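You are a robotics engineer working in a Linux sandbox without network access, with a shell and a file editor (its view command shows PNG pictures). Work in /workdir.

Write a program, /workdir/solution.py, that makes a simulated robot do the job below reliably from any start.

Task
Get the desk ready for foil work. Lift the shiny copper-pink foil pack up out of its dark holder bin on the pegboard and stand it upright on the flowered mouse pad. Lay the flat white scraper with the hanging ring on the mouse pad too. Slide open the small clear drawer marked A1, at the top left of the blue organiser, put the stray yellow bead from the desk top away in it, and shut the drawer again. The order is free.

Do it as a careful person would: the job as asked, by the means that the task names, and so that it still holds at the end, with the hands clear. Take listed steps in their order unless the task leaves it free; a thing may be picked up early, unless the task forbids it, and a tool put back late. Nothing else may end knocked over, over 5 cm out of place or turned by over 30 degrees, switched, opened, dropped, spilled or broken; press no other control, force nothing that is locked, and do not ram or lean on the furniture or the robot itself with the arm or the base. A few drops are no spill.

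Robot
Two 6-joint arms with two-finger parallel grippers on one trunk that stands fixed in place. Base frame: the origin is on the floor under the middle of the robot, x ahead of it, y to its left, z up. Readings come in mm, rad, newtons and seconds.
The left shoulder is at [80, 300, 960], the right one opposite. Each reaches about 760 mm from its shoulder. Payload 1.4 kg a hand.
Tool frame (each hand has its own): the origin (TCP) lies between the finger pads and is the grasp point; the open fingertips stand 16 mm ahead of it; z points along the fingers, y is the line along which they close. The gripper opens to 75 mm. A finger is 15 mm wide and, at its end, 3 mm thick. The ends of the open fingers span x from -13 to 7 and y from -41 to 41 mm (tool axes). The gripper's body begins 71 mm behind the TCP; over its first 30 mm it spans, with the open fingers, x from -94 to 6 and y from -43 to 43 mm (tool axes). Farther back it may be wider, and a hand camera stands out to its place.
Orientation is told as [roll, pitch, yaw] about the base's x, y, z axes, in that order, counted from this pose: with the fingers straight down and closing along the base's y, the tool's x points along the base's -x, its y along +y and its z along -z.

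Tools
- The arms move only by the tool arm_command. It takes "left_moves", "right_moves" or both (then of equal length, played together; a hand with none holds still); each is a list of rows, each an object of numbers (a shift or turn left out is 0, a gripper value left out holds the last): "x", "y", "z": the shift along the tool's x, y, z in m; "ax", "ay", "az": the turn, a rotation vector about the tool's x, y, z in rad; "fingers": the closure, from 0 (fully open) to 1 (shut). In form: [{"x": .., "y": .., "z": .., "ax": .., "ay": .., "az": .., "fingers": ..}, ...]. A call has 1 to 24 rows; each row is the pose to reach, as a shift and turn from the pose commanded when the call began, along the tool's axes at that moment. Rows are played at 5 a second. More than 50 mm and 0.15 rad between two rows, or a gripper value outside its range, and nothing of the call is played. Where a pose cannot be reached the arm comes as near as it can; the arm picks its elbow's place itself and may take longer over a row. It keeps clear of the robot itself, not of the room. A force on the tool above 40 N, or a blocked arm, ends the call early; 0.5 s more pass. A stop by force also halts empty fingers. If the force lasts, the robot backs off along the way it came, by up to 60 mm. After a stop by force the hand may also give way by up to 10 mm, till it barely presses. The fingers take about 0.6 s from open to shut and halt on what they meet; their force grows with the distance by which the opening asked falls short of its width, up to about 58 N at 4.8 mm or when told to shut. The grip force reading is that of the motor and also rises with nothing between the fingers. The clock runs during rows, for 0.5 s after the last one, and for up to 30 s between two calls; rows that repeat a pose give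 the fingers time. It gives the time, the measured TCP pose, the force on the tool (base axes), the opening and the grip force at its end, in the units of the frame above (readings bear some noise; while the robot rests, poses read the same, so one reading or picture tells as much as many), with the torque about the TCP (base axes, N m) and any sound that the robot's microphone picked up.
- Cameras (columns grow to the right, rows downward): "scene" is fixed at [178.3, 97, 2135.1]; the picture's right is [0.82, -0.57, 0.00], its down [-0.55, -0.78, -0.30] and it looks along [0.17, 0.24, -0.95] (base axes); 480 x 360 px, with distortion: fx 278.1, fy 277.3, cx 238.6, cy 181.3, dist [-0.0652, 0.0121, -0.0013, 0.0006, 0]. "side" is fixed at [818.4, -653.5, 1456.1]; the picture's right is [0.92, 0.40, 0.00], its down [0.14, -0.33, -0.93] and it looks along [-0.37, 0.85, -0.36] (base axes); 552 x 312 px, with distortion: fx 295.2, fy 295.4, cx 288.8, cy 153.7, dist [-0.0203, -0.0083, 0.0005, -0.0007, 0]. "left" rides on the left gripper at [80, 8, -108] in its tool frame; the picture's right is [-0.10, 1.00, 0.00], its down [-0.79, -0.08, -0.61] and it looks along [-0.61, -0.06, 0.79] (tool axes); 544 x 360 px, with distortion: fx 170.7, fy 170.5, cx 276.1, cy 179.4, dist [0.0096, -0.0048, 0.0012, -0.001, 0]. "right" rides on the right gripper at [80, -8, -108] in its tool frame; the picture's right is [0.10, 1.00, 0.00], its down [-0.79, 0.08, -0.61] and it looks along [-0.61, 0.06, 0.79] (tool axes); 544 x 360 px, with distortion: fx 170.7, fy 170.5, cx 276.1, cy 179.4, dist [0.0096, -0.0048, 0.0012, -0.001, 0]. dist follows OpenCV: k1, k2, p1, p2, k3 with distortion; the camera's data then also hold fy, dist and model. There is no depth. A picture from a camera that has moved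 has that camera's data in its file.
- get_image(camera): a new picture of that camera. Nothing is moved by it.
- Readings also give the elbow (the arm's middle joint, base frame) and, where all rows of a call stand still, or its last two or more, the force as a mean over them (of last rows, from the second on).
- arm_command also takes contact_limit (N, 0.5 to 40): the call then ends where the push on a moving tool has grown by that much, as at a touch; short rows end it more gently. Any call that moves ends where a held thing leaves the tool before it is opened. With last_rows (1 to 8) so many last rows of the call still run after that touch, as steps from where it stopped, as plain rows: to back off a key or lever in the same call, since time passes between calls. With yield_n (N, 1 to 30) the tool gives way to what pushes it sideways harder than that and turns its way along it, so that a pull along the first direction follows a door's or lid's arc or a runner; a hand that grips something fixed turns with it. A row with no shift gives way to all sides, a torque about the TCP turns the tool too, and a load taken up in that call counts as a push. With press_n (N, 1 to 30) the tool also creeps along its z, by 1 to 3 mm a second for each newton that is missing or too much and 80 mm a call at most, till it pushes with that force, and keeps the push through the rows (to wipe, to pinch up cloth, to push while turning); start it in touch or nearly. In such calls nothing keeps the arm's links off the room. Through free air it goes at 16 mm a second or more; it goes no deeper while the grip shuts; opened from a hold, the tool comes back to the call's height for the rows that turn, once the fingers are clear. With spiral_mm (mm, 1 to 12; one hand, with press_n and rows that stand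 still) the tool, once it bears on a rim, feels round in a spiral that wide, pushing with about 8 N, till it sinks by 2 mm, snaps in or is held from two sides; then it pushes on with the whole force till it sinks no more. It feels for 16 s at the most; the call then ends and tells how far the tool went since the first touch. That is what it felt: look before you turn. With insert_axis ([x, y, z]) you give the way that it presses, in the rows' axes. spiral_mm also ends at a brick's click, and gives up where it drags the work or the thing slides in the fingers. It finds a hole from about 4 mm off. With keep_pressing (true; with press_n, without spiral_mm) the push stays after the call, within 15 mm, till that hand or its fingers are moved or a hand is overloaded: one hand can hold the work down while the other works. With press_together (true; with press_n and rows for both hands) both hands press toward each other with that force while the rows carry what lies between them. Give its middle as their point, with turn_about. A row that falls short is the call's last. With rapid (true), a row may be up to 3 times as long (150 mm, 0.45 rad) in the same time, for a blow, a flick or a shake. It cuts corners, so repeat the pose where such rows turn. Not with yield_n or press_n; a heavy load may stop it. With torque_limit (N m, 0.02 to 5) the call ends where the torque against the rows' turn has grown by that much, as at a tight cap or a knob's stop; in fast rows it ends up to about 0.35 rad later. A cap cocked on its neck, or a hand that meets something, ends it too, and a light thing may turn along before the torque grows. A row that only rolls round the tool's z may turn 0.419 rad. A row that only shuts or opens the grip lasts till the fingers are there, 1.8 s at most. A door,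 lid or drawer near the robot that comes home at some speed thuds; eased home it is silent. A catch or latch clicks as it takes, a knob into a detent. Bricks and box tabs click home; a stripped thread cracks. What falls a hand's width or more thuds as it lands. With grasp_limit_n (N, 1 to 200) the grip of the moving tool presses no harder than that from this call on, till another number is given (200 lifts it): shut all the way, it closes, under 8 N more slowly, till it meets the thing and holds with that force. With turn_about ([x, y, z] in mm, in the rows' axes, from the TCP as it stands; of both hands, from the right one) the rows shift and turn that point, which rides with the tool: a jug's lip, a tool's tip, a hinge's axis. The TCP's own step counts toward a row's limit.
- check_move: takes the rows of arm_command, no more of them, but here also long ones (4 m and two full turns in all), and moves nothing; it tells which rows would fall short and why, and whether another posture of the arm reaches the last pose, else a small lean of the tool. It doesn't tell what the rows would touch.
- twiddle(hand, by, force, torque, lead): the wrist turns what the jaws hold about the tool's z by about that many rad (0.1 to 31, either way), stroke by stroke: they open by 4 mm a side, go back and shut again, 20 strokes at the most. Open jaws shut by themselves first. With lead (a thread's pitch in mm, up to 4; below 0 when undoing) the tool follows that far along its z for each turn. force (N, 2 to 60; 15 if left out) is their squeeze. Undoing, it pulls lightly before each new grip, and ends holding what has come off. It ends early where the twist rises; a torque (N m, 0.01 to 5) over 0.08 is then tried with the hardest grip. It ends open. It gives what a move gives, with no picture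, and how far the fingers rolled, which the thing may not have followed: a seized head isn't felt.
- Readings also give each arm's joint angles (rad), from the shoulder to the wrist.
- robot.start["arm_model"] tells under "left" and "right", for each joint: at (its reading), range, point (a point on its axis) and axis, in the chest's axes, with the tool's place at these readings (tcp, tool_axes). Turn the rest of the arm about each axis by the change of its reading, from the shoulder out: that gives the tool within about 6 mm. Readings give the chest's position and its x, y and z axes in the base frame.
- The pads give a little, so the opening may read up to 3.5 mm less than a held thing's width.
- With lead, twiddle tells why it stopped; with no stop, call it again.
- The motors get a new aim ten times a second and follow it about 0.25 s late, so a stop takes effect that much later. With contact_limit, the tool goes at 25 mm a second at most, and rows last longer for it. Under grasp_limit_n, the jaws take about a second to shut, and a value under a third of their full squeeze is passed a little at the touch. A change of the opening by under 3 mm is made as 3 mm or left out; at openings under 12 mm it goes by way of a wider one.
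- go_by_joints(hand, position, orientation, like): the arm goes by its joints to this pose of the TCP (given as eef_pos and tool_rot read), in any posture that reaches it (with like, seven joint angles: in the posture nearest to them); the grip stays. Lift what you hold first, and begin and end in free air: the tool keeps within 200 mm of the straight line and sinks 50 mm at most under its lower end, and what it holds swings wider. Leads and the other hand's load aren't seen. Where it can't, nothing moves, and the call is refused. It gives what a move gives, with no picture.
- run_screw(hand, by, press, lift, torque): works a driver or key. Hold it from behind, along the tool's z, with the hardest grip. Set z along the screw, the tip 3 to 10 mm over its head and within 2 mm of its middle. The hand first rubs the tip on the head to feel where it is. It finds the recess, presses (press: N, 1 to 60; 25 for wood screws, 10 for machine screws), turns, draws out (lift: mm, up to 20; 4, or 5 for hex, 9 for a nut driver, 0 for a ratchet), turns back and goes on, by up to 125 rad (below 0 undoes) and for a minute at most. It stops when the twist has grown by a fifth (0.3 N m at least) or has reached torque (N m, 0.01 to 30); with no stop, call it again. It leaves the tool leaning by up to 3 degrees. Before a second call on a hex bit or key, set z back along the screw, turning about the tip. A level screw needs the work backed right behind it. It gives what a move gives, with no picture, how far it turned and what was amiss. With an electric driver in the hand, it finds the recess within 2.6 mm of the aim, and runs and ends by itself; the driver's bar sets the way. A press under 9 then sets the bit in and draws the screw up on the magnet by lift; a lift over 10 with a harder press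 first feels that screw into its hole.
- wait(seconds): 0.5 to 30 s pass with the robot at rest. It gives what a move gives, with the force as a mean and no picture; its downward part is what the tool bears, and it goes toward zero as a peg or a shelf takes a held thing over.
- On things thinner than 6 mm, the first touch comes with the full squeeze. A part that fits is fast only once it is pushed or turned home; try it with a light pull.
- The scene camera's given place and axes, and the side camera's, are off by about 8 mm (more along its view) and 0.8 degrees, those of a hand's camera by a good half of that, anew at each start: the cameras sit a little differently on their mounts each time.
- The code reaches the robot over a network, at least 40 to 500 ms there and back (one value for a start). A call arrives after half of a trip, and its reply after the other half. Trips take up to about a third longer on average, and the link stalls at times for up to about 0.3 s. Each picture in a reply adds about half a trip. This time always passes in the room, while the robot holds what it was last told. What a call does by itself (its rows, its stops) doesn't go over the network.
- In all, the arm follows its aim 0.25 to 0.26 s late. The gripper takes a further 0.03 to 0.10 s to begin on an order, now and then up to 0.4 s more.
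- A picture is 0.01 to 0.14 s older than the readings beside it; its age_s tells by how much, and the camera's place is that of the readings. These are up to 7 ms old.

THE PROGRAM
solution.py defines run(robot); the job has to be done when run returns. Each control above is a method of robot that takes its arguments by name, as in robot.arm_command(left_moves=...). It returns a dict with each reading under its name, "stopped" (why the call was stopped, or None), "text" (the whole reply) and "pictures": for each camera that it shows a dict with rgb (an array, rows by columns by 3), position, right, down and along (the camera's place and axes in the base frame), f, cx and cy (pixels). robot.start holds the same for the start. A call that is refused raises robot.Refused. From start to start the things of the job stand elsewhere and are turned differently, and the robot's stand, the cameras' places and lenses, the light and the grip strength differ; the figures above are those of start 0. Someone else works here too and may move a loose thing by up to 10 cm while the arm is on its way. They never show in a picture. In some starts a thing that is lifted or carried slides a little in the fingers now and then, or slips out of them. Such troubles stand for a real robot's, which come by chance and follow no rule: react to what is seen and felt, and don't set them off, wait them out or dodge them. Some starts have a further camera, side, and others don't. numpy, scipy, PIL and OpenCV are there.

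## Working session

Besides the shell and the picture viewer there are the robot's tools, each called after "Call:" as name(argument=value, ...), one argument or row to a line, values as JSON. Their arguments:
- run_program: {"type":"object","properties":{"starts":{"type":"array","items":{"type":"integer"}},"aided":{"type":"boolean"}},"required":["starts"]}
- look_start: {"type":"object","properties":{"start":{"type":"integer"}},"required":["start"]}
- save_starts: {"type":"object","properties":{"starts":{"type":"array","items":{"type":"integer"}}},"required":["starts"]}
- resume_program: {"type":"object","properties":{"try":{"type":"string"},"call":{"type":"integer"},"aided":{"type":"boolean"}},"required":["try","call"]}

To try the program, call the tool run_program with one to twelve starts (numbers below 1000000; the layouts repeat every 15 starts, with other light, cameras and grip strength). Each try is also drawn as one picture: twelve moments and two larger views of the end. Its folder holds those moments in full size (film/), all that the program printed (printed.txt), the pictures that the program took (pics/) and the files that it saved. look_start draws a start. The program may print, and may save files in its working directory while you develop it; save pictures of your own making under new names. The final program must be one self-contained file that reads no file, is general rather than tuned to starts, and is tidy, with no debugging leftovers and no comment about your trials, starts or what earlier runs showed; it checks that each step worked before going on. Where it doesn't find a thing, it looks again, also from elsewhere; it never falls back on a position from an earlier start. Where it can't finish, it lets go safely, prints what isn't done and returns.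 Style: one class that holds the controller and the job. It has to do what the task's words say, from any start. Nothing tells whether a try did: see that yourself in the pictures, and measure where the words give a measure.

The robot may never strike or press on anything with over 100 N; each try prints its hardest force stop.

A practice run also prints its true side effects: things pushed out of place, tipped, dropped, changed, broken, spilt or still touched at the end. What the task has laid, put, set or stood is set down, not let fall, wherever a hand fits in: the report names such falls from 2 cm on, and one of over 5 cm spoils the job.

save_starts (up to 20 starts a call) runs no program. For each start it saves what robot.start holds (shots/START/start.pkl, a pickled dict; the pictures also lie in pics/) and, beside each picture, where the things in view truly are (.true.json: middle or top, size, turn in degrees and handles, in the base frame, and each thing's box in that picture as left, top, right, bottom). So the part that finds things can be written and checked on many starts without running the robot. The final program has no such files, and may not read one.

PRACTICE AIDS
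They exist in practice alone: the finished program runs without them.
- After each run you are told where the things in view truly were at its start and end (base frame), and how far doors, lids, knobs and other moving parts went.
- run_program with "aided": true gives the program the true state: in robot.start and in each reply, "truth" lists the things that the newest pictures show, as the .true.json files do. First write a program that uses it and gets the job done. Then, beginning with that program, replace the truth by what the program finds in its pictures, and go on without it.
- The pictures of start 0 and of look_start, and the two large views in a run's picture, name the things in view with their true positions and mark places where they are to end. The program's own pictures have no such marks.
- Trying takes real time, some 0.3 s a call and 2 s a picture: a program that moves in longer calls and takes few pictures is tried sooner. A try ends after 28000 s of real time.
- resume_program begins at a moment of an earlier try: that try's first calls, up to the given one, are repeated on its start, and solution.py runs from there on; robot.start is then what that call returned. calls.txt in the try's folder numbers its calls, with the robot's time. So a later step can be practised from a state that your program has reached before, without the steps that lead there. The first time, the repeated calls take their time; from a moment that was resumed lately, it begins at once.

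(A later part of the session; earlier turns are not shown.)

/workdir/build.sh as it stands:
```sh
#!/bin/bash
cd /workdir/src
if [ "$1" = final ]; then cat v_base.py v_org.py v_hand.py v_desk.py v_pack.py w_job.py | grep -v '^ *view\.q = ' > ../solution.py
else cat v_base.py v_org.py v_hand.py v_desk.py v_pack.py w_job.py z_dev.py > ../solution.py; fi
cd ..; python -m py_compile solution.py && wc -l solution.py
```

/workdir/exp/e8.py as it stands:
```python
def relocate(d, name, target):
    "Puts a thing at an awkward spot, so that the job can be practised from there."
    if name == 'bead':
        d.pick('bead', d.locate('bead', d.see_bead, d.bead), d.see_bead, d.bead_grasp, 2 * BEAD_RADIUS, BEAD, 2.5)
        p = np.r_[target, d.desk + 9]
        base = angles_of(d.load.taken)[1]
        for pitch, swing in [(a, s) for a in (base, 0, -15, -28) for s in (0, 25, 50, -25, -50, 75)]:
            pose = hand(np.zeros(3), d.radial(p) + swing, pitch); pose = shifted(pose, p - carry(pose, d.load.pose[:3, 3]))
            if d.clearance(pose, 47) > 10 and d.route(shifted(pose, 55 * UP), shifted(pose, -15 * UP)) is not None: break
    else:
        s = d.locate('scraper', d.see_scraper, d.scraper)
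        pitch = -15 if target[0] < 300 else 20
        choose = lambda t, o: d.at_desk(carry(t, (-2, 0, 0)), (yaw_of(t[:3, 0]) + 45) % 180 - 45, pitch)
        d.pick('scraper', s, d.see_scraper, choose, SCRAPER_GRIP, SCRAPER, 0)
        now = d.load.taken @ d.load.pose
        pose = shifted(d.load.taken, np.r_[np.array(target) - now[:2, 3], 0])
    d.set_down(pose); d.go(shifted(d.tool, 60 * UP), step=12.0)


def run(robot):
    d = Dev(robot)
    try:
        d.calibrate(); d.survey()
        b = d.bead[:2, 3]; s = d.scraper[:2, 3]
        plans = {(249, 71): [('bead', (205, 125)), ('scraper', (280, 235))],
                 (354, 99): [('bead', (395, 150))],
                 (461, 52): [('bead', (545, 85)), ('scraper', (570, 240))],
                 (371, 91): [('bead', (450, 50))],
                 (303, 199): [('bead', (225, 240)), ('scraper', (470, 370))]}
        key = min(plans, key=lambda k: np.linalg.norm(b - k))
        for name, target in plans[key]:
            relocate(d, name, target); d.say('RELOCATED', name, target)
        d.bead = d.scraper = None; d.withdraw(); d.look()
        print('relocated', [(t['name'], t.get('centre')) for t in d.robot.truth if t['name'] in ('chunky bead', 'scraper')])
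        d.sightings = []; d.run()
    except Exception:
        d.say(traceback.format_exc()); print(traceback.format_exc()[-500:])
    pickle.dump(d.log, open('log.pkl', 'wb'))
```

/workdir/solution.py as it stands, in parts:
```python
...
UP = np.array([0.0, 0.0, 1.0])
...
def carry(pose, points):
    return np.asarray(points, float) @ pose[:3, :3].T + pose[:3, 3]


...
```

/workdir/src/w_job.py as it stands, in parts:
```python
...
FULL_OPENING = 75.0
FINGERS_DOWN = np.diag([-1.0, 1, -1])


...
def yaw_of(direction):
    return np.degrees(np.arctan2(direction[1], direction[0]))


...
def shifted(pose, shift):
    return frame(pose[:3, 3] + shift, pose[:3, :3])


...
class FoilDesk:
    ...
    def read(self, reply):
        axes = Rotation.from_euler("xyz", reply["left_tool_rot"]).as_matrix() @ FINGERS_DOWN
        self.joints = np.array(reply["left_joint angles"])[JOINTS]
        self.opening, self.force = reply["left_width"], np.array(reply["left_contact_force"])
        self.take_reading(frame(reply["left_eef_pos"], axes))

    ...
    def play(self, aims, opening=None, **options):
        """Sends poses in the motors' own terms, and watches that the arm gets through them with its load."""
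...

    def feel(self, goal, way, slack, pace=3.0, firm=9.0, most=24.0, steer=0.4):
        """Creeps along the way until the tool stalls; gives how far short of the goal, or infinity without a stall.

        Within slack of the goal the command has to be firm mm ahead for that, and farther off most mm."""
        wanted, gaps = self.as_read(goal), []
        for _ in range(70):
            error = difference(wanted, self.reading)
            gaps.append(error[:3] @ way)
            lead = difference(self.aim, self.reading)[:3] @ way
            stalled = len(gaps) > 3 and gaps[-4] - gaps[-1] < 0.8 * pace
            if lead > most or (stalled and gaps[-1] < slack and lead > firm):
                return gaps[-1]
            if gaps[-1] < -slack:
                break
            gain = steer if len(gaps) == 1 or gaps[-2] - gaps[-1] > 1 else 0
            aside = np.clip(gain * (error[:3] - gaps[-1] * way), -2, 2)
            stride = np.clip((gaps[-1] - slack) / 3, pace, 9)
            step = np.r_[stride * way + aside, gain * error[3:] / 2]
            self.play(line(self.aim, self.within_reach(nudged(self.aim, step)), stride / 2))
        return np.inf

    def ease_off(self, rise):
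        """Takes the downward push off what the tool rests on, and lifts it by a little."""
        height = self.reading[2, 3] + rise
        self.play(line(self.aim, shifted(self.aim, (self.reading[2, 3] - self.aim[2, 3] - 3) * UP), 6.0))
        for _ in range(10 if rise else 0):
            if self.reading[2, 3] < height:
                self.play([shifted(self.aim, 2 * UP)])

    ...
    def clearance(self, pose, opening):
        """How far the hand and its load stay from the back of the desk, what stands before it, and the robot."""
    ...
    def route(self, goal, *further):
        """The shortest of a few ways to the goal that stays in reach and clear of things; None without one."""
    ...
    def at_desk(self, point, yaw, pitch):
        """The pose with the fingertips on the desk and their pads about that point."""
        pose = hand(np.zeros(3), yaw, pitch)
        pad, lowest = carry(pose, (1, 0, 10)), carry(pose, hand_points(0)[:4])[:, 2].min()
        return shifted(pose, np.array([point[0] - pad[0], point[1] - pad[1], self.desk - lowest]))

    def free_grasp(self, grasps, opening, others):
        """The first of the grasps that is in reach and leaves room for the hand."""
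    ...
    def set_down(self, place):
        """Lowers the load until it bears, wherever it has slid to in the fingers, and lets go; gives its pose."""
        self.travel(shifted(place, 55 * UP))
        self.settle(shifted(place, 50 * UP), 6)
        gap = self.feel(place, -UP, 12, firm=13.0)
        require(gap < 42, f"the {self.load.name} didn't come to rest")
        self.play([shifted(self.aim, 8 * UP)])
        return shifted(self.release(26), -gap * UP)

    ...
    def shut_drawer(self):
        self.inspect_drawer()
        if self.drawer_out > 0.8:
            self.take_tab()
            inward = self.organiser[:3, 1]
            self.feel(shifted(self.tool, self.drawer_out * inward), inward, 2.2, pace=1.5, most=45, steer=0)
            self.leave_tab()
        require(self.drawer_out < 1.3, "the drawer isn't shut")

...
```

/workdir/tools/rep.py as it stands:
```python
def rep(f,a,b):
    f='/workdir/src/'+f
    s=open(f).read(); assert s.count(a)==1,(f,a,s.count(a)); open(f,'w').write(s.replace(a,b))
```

```bash
cd /workdir/tools && python - <<'E'
from rep import rep
rep('w_job.py','''FINGERS_DOWN = np.diag([-1.0, 1, -1])
''','''FINGERS_DOWN, WRIST = np.diag([-1.0, 1, -1]), np.array([-44.0, 0, -166])
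''')
rep('w_job.py','''firm=9.0, most=24.0, steer=0.4):''','''firm=9.0, most=24.0, push=17.0, steer=0.4):''')
rep('w_job.py','''        Within slack of the goal the command has to be firm mm ahead for that, and farther off most mm."""''',
'''        Within slack of the goal the command has to be firm mm ahead for that, and farther off most mm;
        where the arm is stiff, a force of push newtons tells sooner."""''')
rep('w_job.py','''            if lead > most or (stalled and gaps[-1] < slack and lead > firm):
                return gaps[-1]
''','''            moving = len(gaps) == 1 or gaps[-2] - gaps[-1] > 1
            if lead > most or (stalled and gaps[-1] < slack and lead > firm) or (not moving and -self.force @ way > push):
                return gaps[-1]
'''.replace('''            if lead > most or (stalled and gaps[-1] < slack and lead > firm) or (not moving and -self.force @ way > push):
''','''            pressing = not moving and -self.force @ way > push
            if lead > most or pressing or (stalled and gaps[-1] < slack and lead > firm):
'''))
rep('w_job.py','''            gain = steer if len(gaps) == 1 or gaps[-2] - gaps[-1] > 1 else 0
''','''            gain = steer * moving
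''')
rep('w_job.py','''pace=1.5, most=45, steer=0)''','''pace=1.5, most=45, push=36, steer=0)''')
rep('w_job.py','''        self.play([shifted(self.aim, 8 * UP)])
''','''        self.ease_off(0)
''')
E
cd ..; python - <<'E'
s=open('exp/e8.py').read()
s=s.replace('''        pitch = -15 if target[0] < 300 else 20
        choose = lambda t, o: d.at_desk(carry(t, (-2, 0, 0)), (yaw_of(t[:3, 0]) + 45) % 180 - 45, pitch)
''','''        def choose(t, o):
            gs = [d.at_desk(carry(t, (-2, 0, 0)), yaw_of(t[:3, 0]) + a, pitch) for pitch in (20, 10, 5, 0, 30, 45) for a in (0, 180)]
            def ok(g):
                e = shifted(g, np.r_[np.array(target) - t[:2, 3], 0])
                return d.clearance(e, o) > 8 and d.route(shifted(e, 55 * UP), shifted(e, -10 * UP)) is not None
            return d.free_grasp((g for g in gs if ok(g)), o, [])
''').replace("('scraper', (280, 235))","('scraper', (290, 255))").replace("(470, 370)","(440, 385)")
open('exp/e8.py','w').write(s)
E
./build.sh; awk 'length>120{print FILENAME": "FNR}' src/[vw]_*.py; cat exp/e8.py >> solution.py
```

```text
1615 solution.py
```

Call:
run_program(
  starts=[8,1],
  aided=true,
)

```text
start 8: the program ran to its end; ended at 515 s after 452 calls; force stops 0; side effects: none; picture: runs/020_start8/film.png
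truly, at the start (base frame, mm): foil flake pack middle [320.0, 658.0, 1244.0], turned -45.0 degrees; mouse pad middle [460.0, -26.0, 736.0], turned 154.0 degrees; scraper middle [362.0, 220.0, 739.0], turned -45.0 degrees; bead organiser drawer middle [589.0, 283.0, 907.0], slid to 0.0 (shut 0.0, open 101.0); chunky bead middle [249.0, 71.0, 743.0], turned 7.0 degrees; spray glue can middle [615.0, -325.0, 870.0], turned -45.0 degrees; two-way radio volume knob middle [444.0, 499.0, 883.0], turned to 0.0 degrees (shut 0.0, open 120.0); two-way radio middle [484.0, 453.0, 872.0], turned -49.0 degrees; two-way radio middle [533.0, 396.0, 872.0], turned -49.0 degrees; two-way radio middle [435.0, 509.0, 872.0], turned -49.0 degrees; two-way radio talk button middle [417.0, 530.0, 837.0], slid to -0.0 (shut 0.0, open 3.0); two-way radio volume knob middle [395.0, 556.0, 883.0], turned to 0.0 degrees (shut 0.0, open 120.0); radio charger middle [460.0, 481.0, 757.0], turned -49.0 degrees; hand cream tube middle [554.0, 260.0, 1000.0], turned -61.0 degrees; bead organiser drawer middle [589.0, 283.0, 858.0], slid to 0.0 (shut 0.0, open 101.0); sealed snap tub middle [661.0, -400.0, 834.0], turned -48.0 degrees
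truly, at the end (base frame, mm): foil flake pack middle [384.0, -10.0, 803.0], turned -135.0 degrees; mouse pad middle [460.0, -26.0, 736.0], turned 154.0 degrees; scraper middle [480.0, 10.0, 742.0], turned -117.0 degrees; bead organiser drawer middle [590.0, 283.0, 907.0], slid to 0.0 (shut 0.0, open 101.0); spray glue can middle [615.0, -325.0, 870.0], turned -45.0 degrees; hand cream tube middle [554.0, 260.0, 1000.0], turned -61.0 degrees; sealed snap tub middle [661.0, -400.0, 834.0], turned -48.0 degrees; bead tube middle [570.0, 280.0, 857.0], turned 30.0 degrees; sealed snap tub middle [661.0, -400.0, 768.0], turned -43.0 degrees; bead tube middle [608.0, 213.0, 907.0], turned 28.0 degrees; bead organiser drawer middle [590.0, 283.0, 858.0], slid to 0.0 (shut 0.0, open 101.0); bead tube middle [571.0, 280.0, 808.0], turned 30.0 degrees; two-way radio middle [533.0, 396.0, 872.0], turned -49.0 degrees; bead tube middle [607.0, 213.0, 857.0], turned 30.0 degrees; two-way radio middle [484.0, 453.0, 872.0], turned -49.0 degrees; bead organiser drawer middle [627.0, 216.0, 907.0], slid to 0.0 (shut 0.0, open 101.0)
truly, parts that move: bead organiser drawer slides from 0 (shut) to 101 (open) mm: 0 at the start, 0 to 87.6 on the way, 0 at the end; two-way radio volume knob turns from 0 (shut) to 120 (open) degrees: 0 at the start, 0 to 0 on the way, 0 at the end; two-way radio talk button slides from 0 (shut) to 3 (open) mm: -0 at the start, -0 to -0 on the way, -0 at the end; two-way radio volume knob turns from 0 (shut) to 120 (open) degrees: 0 at the start, 0 to 0 on the way, 0 at the end; two-way radio volume knob turns from 0 (shut) to 120 (open) degrees: 0 at the start, 0 to 0 on the way, 0 at the end; two-way radio volume knob turns from 0 (shut) to 120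 (open) degrees: 0 at the start, 0 to 0 on the way, 0 at the end; two-way radio volume knob turns from 0 (shut) to 120 (open) degrees: 0 at the start, 0 to 0 on the way, 0 at the end; vinyl plotter go button slides from 0 (shut) to 3 (open) mm: -0 at the start, -0 to -0 on the way, -0 at the end
relocated [('scraper', [295.0, 252.0, 739.0]), ('chunky bead', [211.0, 121.0, 743.0])]
put_bead_in_drawer: the bead isn't in sight
put_bead_in_drawer: the bead isn't in sight
put_bead_in_drawer: the bead isn't in sight
put_bead_in_drawer: the bead isn't in sight
put_bead_in_drawer: the bead isn't in sight
Not done: the bead in drawer A1.

start 1: the program ran to its end; ended at 576 s after 421 calls; force stops 0; side effects: none; picture: runs/020_start1/film.png
truly, at the start (base frame, mm): foil flake pack middle [391.0, 729.0, 1244.0], turned -45.0 degrees; mouse pad middle [500.0, -30.0, 736.0], turned -107.0 degrees; scraper middle [432.0, 291.0, 739.0], turned -45.0 degrees; bead organiser drawer middle [660.0, 354.0, 907.0], slid to 0.0 (shut 0.0, open 101.0); chunky bead middle [303.0, 199.0, 743.0], turned 138.0 degrees; hand cream tube middle [624.0, 331.0, 1000.0], turned -61.0 degrees; bead organiser drawer middle [660.0, 354.0, 858.0], slid to 0.0 (shut 0.0, open 101.0); two-way radio volume knob middle [563.0, 514.0, 883.0], turned to 0.0 degrees (shut 0.0, open 120.0); two-way radio middle [604.0, 467.0, 872.0], turned -49.0 degrees; bead organiser drawer middle [660.0, 354.0, 809.0], slid to 0.0 (shut 0.0, open 101.0); two-way radio middle [555.0, 524.0, 872.0], turned -49.0 degrees; two-way radio talk button middle [536.0, 545.0, 837.0], slid to -0.0 (shut 0.0, open 3.0); spray glue can middle [686.0, -255.0, 870.0], turned -45.0 degrees; two-way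 radio volume knob middle [515.0, 570.0, 883.0], turned to 0.0 degrees (shut 0.0, open 120.0); bead organiser drawer middle [660.0, 354.0, 760.0], slid to 0.0 (shut 0.0, open 101.0); bead organiser drawer middle [697.0, 287.0, 907.0], slid to 0.0 (shut 0.0, open 101.0)
truly, at the end (base frame, mm): foil flake pack middle [475.0, -49.0, 803.0], turned -130.0 degrees; mouse pad middle [500.0, -31.0, 736.0], turned -107.0 degrees; scraper middle [519.0, 36.0, 742.0], turned -108.0 degrees; bead organiser drawer middle [660.0, 354.0, 907.0], slid to 0.0 (shut 0.0, open 101.0); spray glue can middle [686.0, -255.0, 870.0], turned -45.0 degrees; sealed snap tub middle [732.0, -329.0, 834.0], turned -48.0 degrees; hand cream tube middle [624.0, 331.0, 1000.0], turned -61.0 degrees; sealed snap tub middle [732.0, -329.0, 768.0], turned -43.0 degrees; bead tube middle [641.0, 351.0, 857.0], turned 30.0 degrees; hand gel bottle middle [693.0, 203.0, 1003.0], turned -45.0 degrees; bead tube middle [641.0, 351.0, 808.0], turned 30.0 degrees; bead organiser drawer middle [660.0, 354.0, 858.0], slid to 0.0 (shut 0.0, open 101.0); bead tube middle [678.0, 284.0, 857.0], turned 30.0 degrees; bead organiser drawer middle [697.0, 287.0, 907.0], slid to 0.0 (shut 0.0, open 101.0); two-way radio middle [604.0, 467.0, 872.0], turned -49.0 degrees; bead organiser drawer middle [660.0, 354.0, 809.0], slid to 0.0 (shut 0.0, open 101.0)
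truly, parts that move: bead organiser drawer slides from 0 (shut) to 101 (open) mm: 0 at the start, 0 to 87 on the way, 0 at the end; two-way radio volume knob turns from 0 (shut) to 120 (open) degrees: 0 at the start, 0 to 0 on the way, 0 at the end; two-way radio talk button slides from 0 (shut) to 3 (open) mm: -0 at the start, -0 to -0 on the way, -0 at the end; two-way radio volume knob turns from 0 (shut) to 120 (open) degrees: 0 at the start, 0 to 0 on the way, 0 at the end; two-way radio volume knob turns from 0 (shut) to 120 (open) degrees: 0 at the start, 0 to 0 on the way, 0 at the end; two-way radio volume knob turns from 0 (shut) to 120 (open) degrees: 0 at the start, 0 to 0 on the way, 0 at the end; two-way radio volume knob turns from 0 (shut) to 120 (open) degrees: 0 at the start, 0 to 0 on the way, 0 at the end; vinyl plotter go button slides from 0 (shut) to 3 (open) mm: -0 at the start, -0 to -0 on the way, -0 at the end
relocated [('scraper', [437.0, 383.0, 739.0]), ('chunky bead', [218.0, 238.0, 743.0])]
The desk is ready.
```

```bash
cd /workdir && for d in runs/020_*; do echo == $d; grep -c check_move $d/trace.txt; grep -E 'FEEL|TROUBLE|STOP|heard|grip:|RELOC|Error' $d/trace.txt | sed -E 's/gap\/lead.*( [^ ]+ [^ ]+ [^ ]+ [^ ]+)$/\1/' | cut -c1-220; done
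```

```text
== runs/020_start1
41
#50 t64 pick:1187<relocate:1621 FEEL 1.7 err [-1.2  0.3  1.7] lead [-0.1  0.5 -9.8] F [-5.0, 1.5, 14.5]  2.0/1 1.8/4 1.7/7 1.7/10
#58 t75 grip:1201<pick:1195 at [306.6 202.7 752.7] [-22.  14.] lag [-2.7  1.  -1.7] F [0.0, 0.6, 0.2] w 19.7 22.8  
#76 t103 set_down:1210<relocate:1638 FEEL 0.1 err [0.1 0.3 0.1] lead [-1.6 -1.  -7.2] F [-4.3, 1.6, 20.2]  3.0/1 0.3/1 0.6/5 0.1/7
RELOCATED bead (225, 240)
#104 t141 pick:1187<relocate:1635 FEEL -1.5 err [ 0.2 -0.7 -1.5] lead [ -2.1  -0.  -13. ] F [-2.6, 0.3, 8.4]  -0.2/5 -1.2/7 -1.4/10 -1.5/13
#107 t147 grip:1201<pick:1195 at [436.2 287.8 746.2] [45. 20.] lag [1.  0.1 2.8] F [-0.3, 0.2, 2.1] w 19.1 20.6  
#125 t175 set_down:1210<relocate:1638 FEEL -0.2 err [ 2.6  0.6 -0.1] lead [ -4.4  -1.1 -13.3] F [-3.0, -1.3, 9.3]  0.2/5 0.1/7 0.0/10 -0.1/13
RELOCATED scraper (440, 385)
#248 t311 pick:1187<put_bead_in_drawer:1311 FEEL 2.8 err [ 0.  -0.7  2.8] lead [-1.   1.7 -9.3] F [-0.1, -0.6, 9.8]  4.1/2 3.3/4 3.2/7 2.8/9
#255 t321 grip:1201<pick:1195 at [226.2 236.4 751.7] [-46. -15.] lag [-0.  -0.2 -1.8] F [2.3, -1.2, 0.0] w 19.4 20.6  
#299 t385 shut_drawer:1284 FEEL inf err [ 2.   1.6 -0.5] lead [8.9 3.8 1.3] F [-10.2, -0.5, 1.3]  2.0/10 -0.4/9 -1.6/9 -2.5/10
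#330 t428 pick:1187<lay_scraper:1362 FEEL -3.0 err [-1.3 -0.2 -3. ] lead [  2.8  -0.  -11.2] F [-5.1, -0.3, 9.0]  -2.6/3 -2.7/5 -2.8/8 -3.0/11
#334 t435 grip:1201<pick:1195 at [445.2 383.1 747.3] [45. 25.] lag [0.3 0.3 3.8] F [-1.0, -0.5, 0.4] w 19.1 21.0  
#356 t469 set_down:1210<lay_scraper:1369 FEEL 0.9 err [0.3 0.6 1. ] lead [ -0.9   1.  -13.9] F [-2.3, 1.8, 4.8]  3.0/7 1.1/8 1.1/11 1.0/14
#383 t511 grip:1201<take_shelved_pack:1408 at [ 402.8  725.  1274. ] [45. 78.] lag [0.6 0.1 0.9] F [-2.2, -2.5, 0.0] w 58.9 9.1  
#406 t554 set_down:1210<stand_pack:1480 FEEL 4.2 err [ 2.1 -2.8  4.4] lead [ -1.3   2.5 -13.9] F [-2.7, 1.0, 4.0]  4.7/5 4.3/8 4.3/11 4.4/14
== runs/020_start8
0
#56 t54 pick:1187<relocate:1621 FEEL 2.4 err [ 0.3 -0.2  2.4] lead [ -1.    2.2 -12.3] F [-3.4, 2.3, 13.3]  2.7/4 2.4/6 2.3/9 2.4/12
#64 t62 grip:1201<pick:1195 at [242.6  77.1 756.5] [-76.  14.] lag [-2.5  2.2 -3. ] F [0.6, -0.9, -0.7] w 19.9 25.6  
#84 t85 set_down:1210<relocate:1638 FEEL -0.5 err [-0.8  2.6 -0.3] lead [  1.6  -2.3 -14.8] F [-0.2, 0.5, 17.8]  3.1/9 2.5/12 -0.0/12 -0.3/15
RELOCATED bead (205, 125)
#112 t115 pick:1187<relocate:1635 FEEL -2.5 err [-1.   0.1 -2.5] lead [  2.6   0.3 -10.7] F [-6.5, 3.7, 12.6]  -1.5/3 -1.8/5 -2.3/8 -2.5/11
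#115 t119 grip:1201<pick:1195 at [355.9 216.4 750.8] [45. 20.] lag [ 1.6 -1.4  3.9] F [-0.1, -0.1, 3.5] w 19.2 26.0  
#132 t139 set_down:1210<relocate:1638 FEEL -0.0 err [ 0.4  0.1 -0. ] lead [-1.4  0.3 -9.1] F [-5.3, 1.4, 17.2]  1.4/2 0.6/4 0.3/6 -0.0/9
RELOCATED scraper (290, 255)
TROUBLE put_bead_in_drawer RuntimeError("the bead isn't in sight") 
TROUBLE put_bead_in_drawer RuntimeError("the bead isn't in sight") 
TROUBLE put_bead_in_drawer RuntimeError("the bead isn't in sight") 
TROUBLE put_bead_in_drawer RuntimeError("the bead isn't in sight") 
TROUBLE put_bead_in_drawer RuntimeError("the bead isn't in sight") 
#330 t365 shut_drawer:1284 FEEL inf err [ 1.3  2.6 -0.7] lead [ 8.7  3.2 -2.2] F [-12.9, -0.8, 3.7]  -0.5/7 -1.4/7 -2.0/8 -2.4/9
#360 t399 pick:1187<lay_scraper:1362 FEEL -0.1 err [ 0.2  0.6 -0.1] lead [-2.8  1.7 -9.2] F [-4.2, 0.4, 17.8]  1.7/2 0.4/4 0.1/6 -0.1/9
#363 t403 grip:1201<pick:1195 at [286.9 248.9 751.8] [43. 25.] lag [ 3.5 -2.3  3.8] F [-0.6, 0.3, 4.3] w 19.1 23.7  
#384 t428 set_down:1210<lay_scraper:1369 FEEL 2.0 err [-0.3  0.5  2.1] lead [ -0.9   2.7 -13.5] F [-3.4, 2.2, 5.2]  3.3/6 2.8/8 2.7/11 2.1/13
#415 t464 grip:1201<take_shelved_pack:1408 at [ 317.1  658.9 1273.1] [44. 70.] lag [ 0.6 -1.  -0.2] F [-1.1, -0.1, 0.5] w 59.2 8.7  
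#437 t500 set_down:1210<stand_pack:1480 FEEL 2.5 err [ 4.3 -3.2  2.4] lead [ -4.9   5.5 -14.5] F [-2.7, 2.2, 5.4]  2.8/6 2.4/8 2.5/12 2.4/14
```

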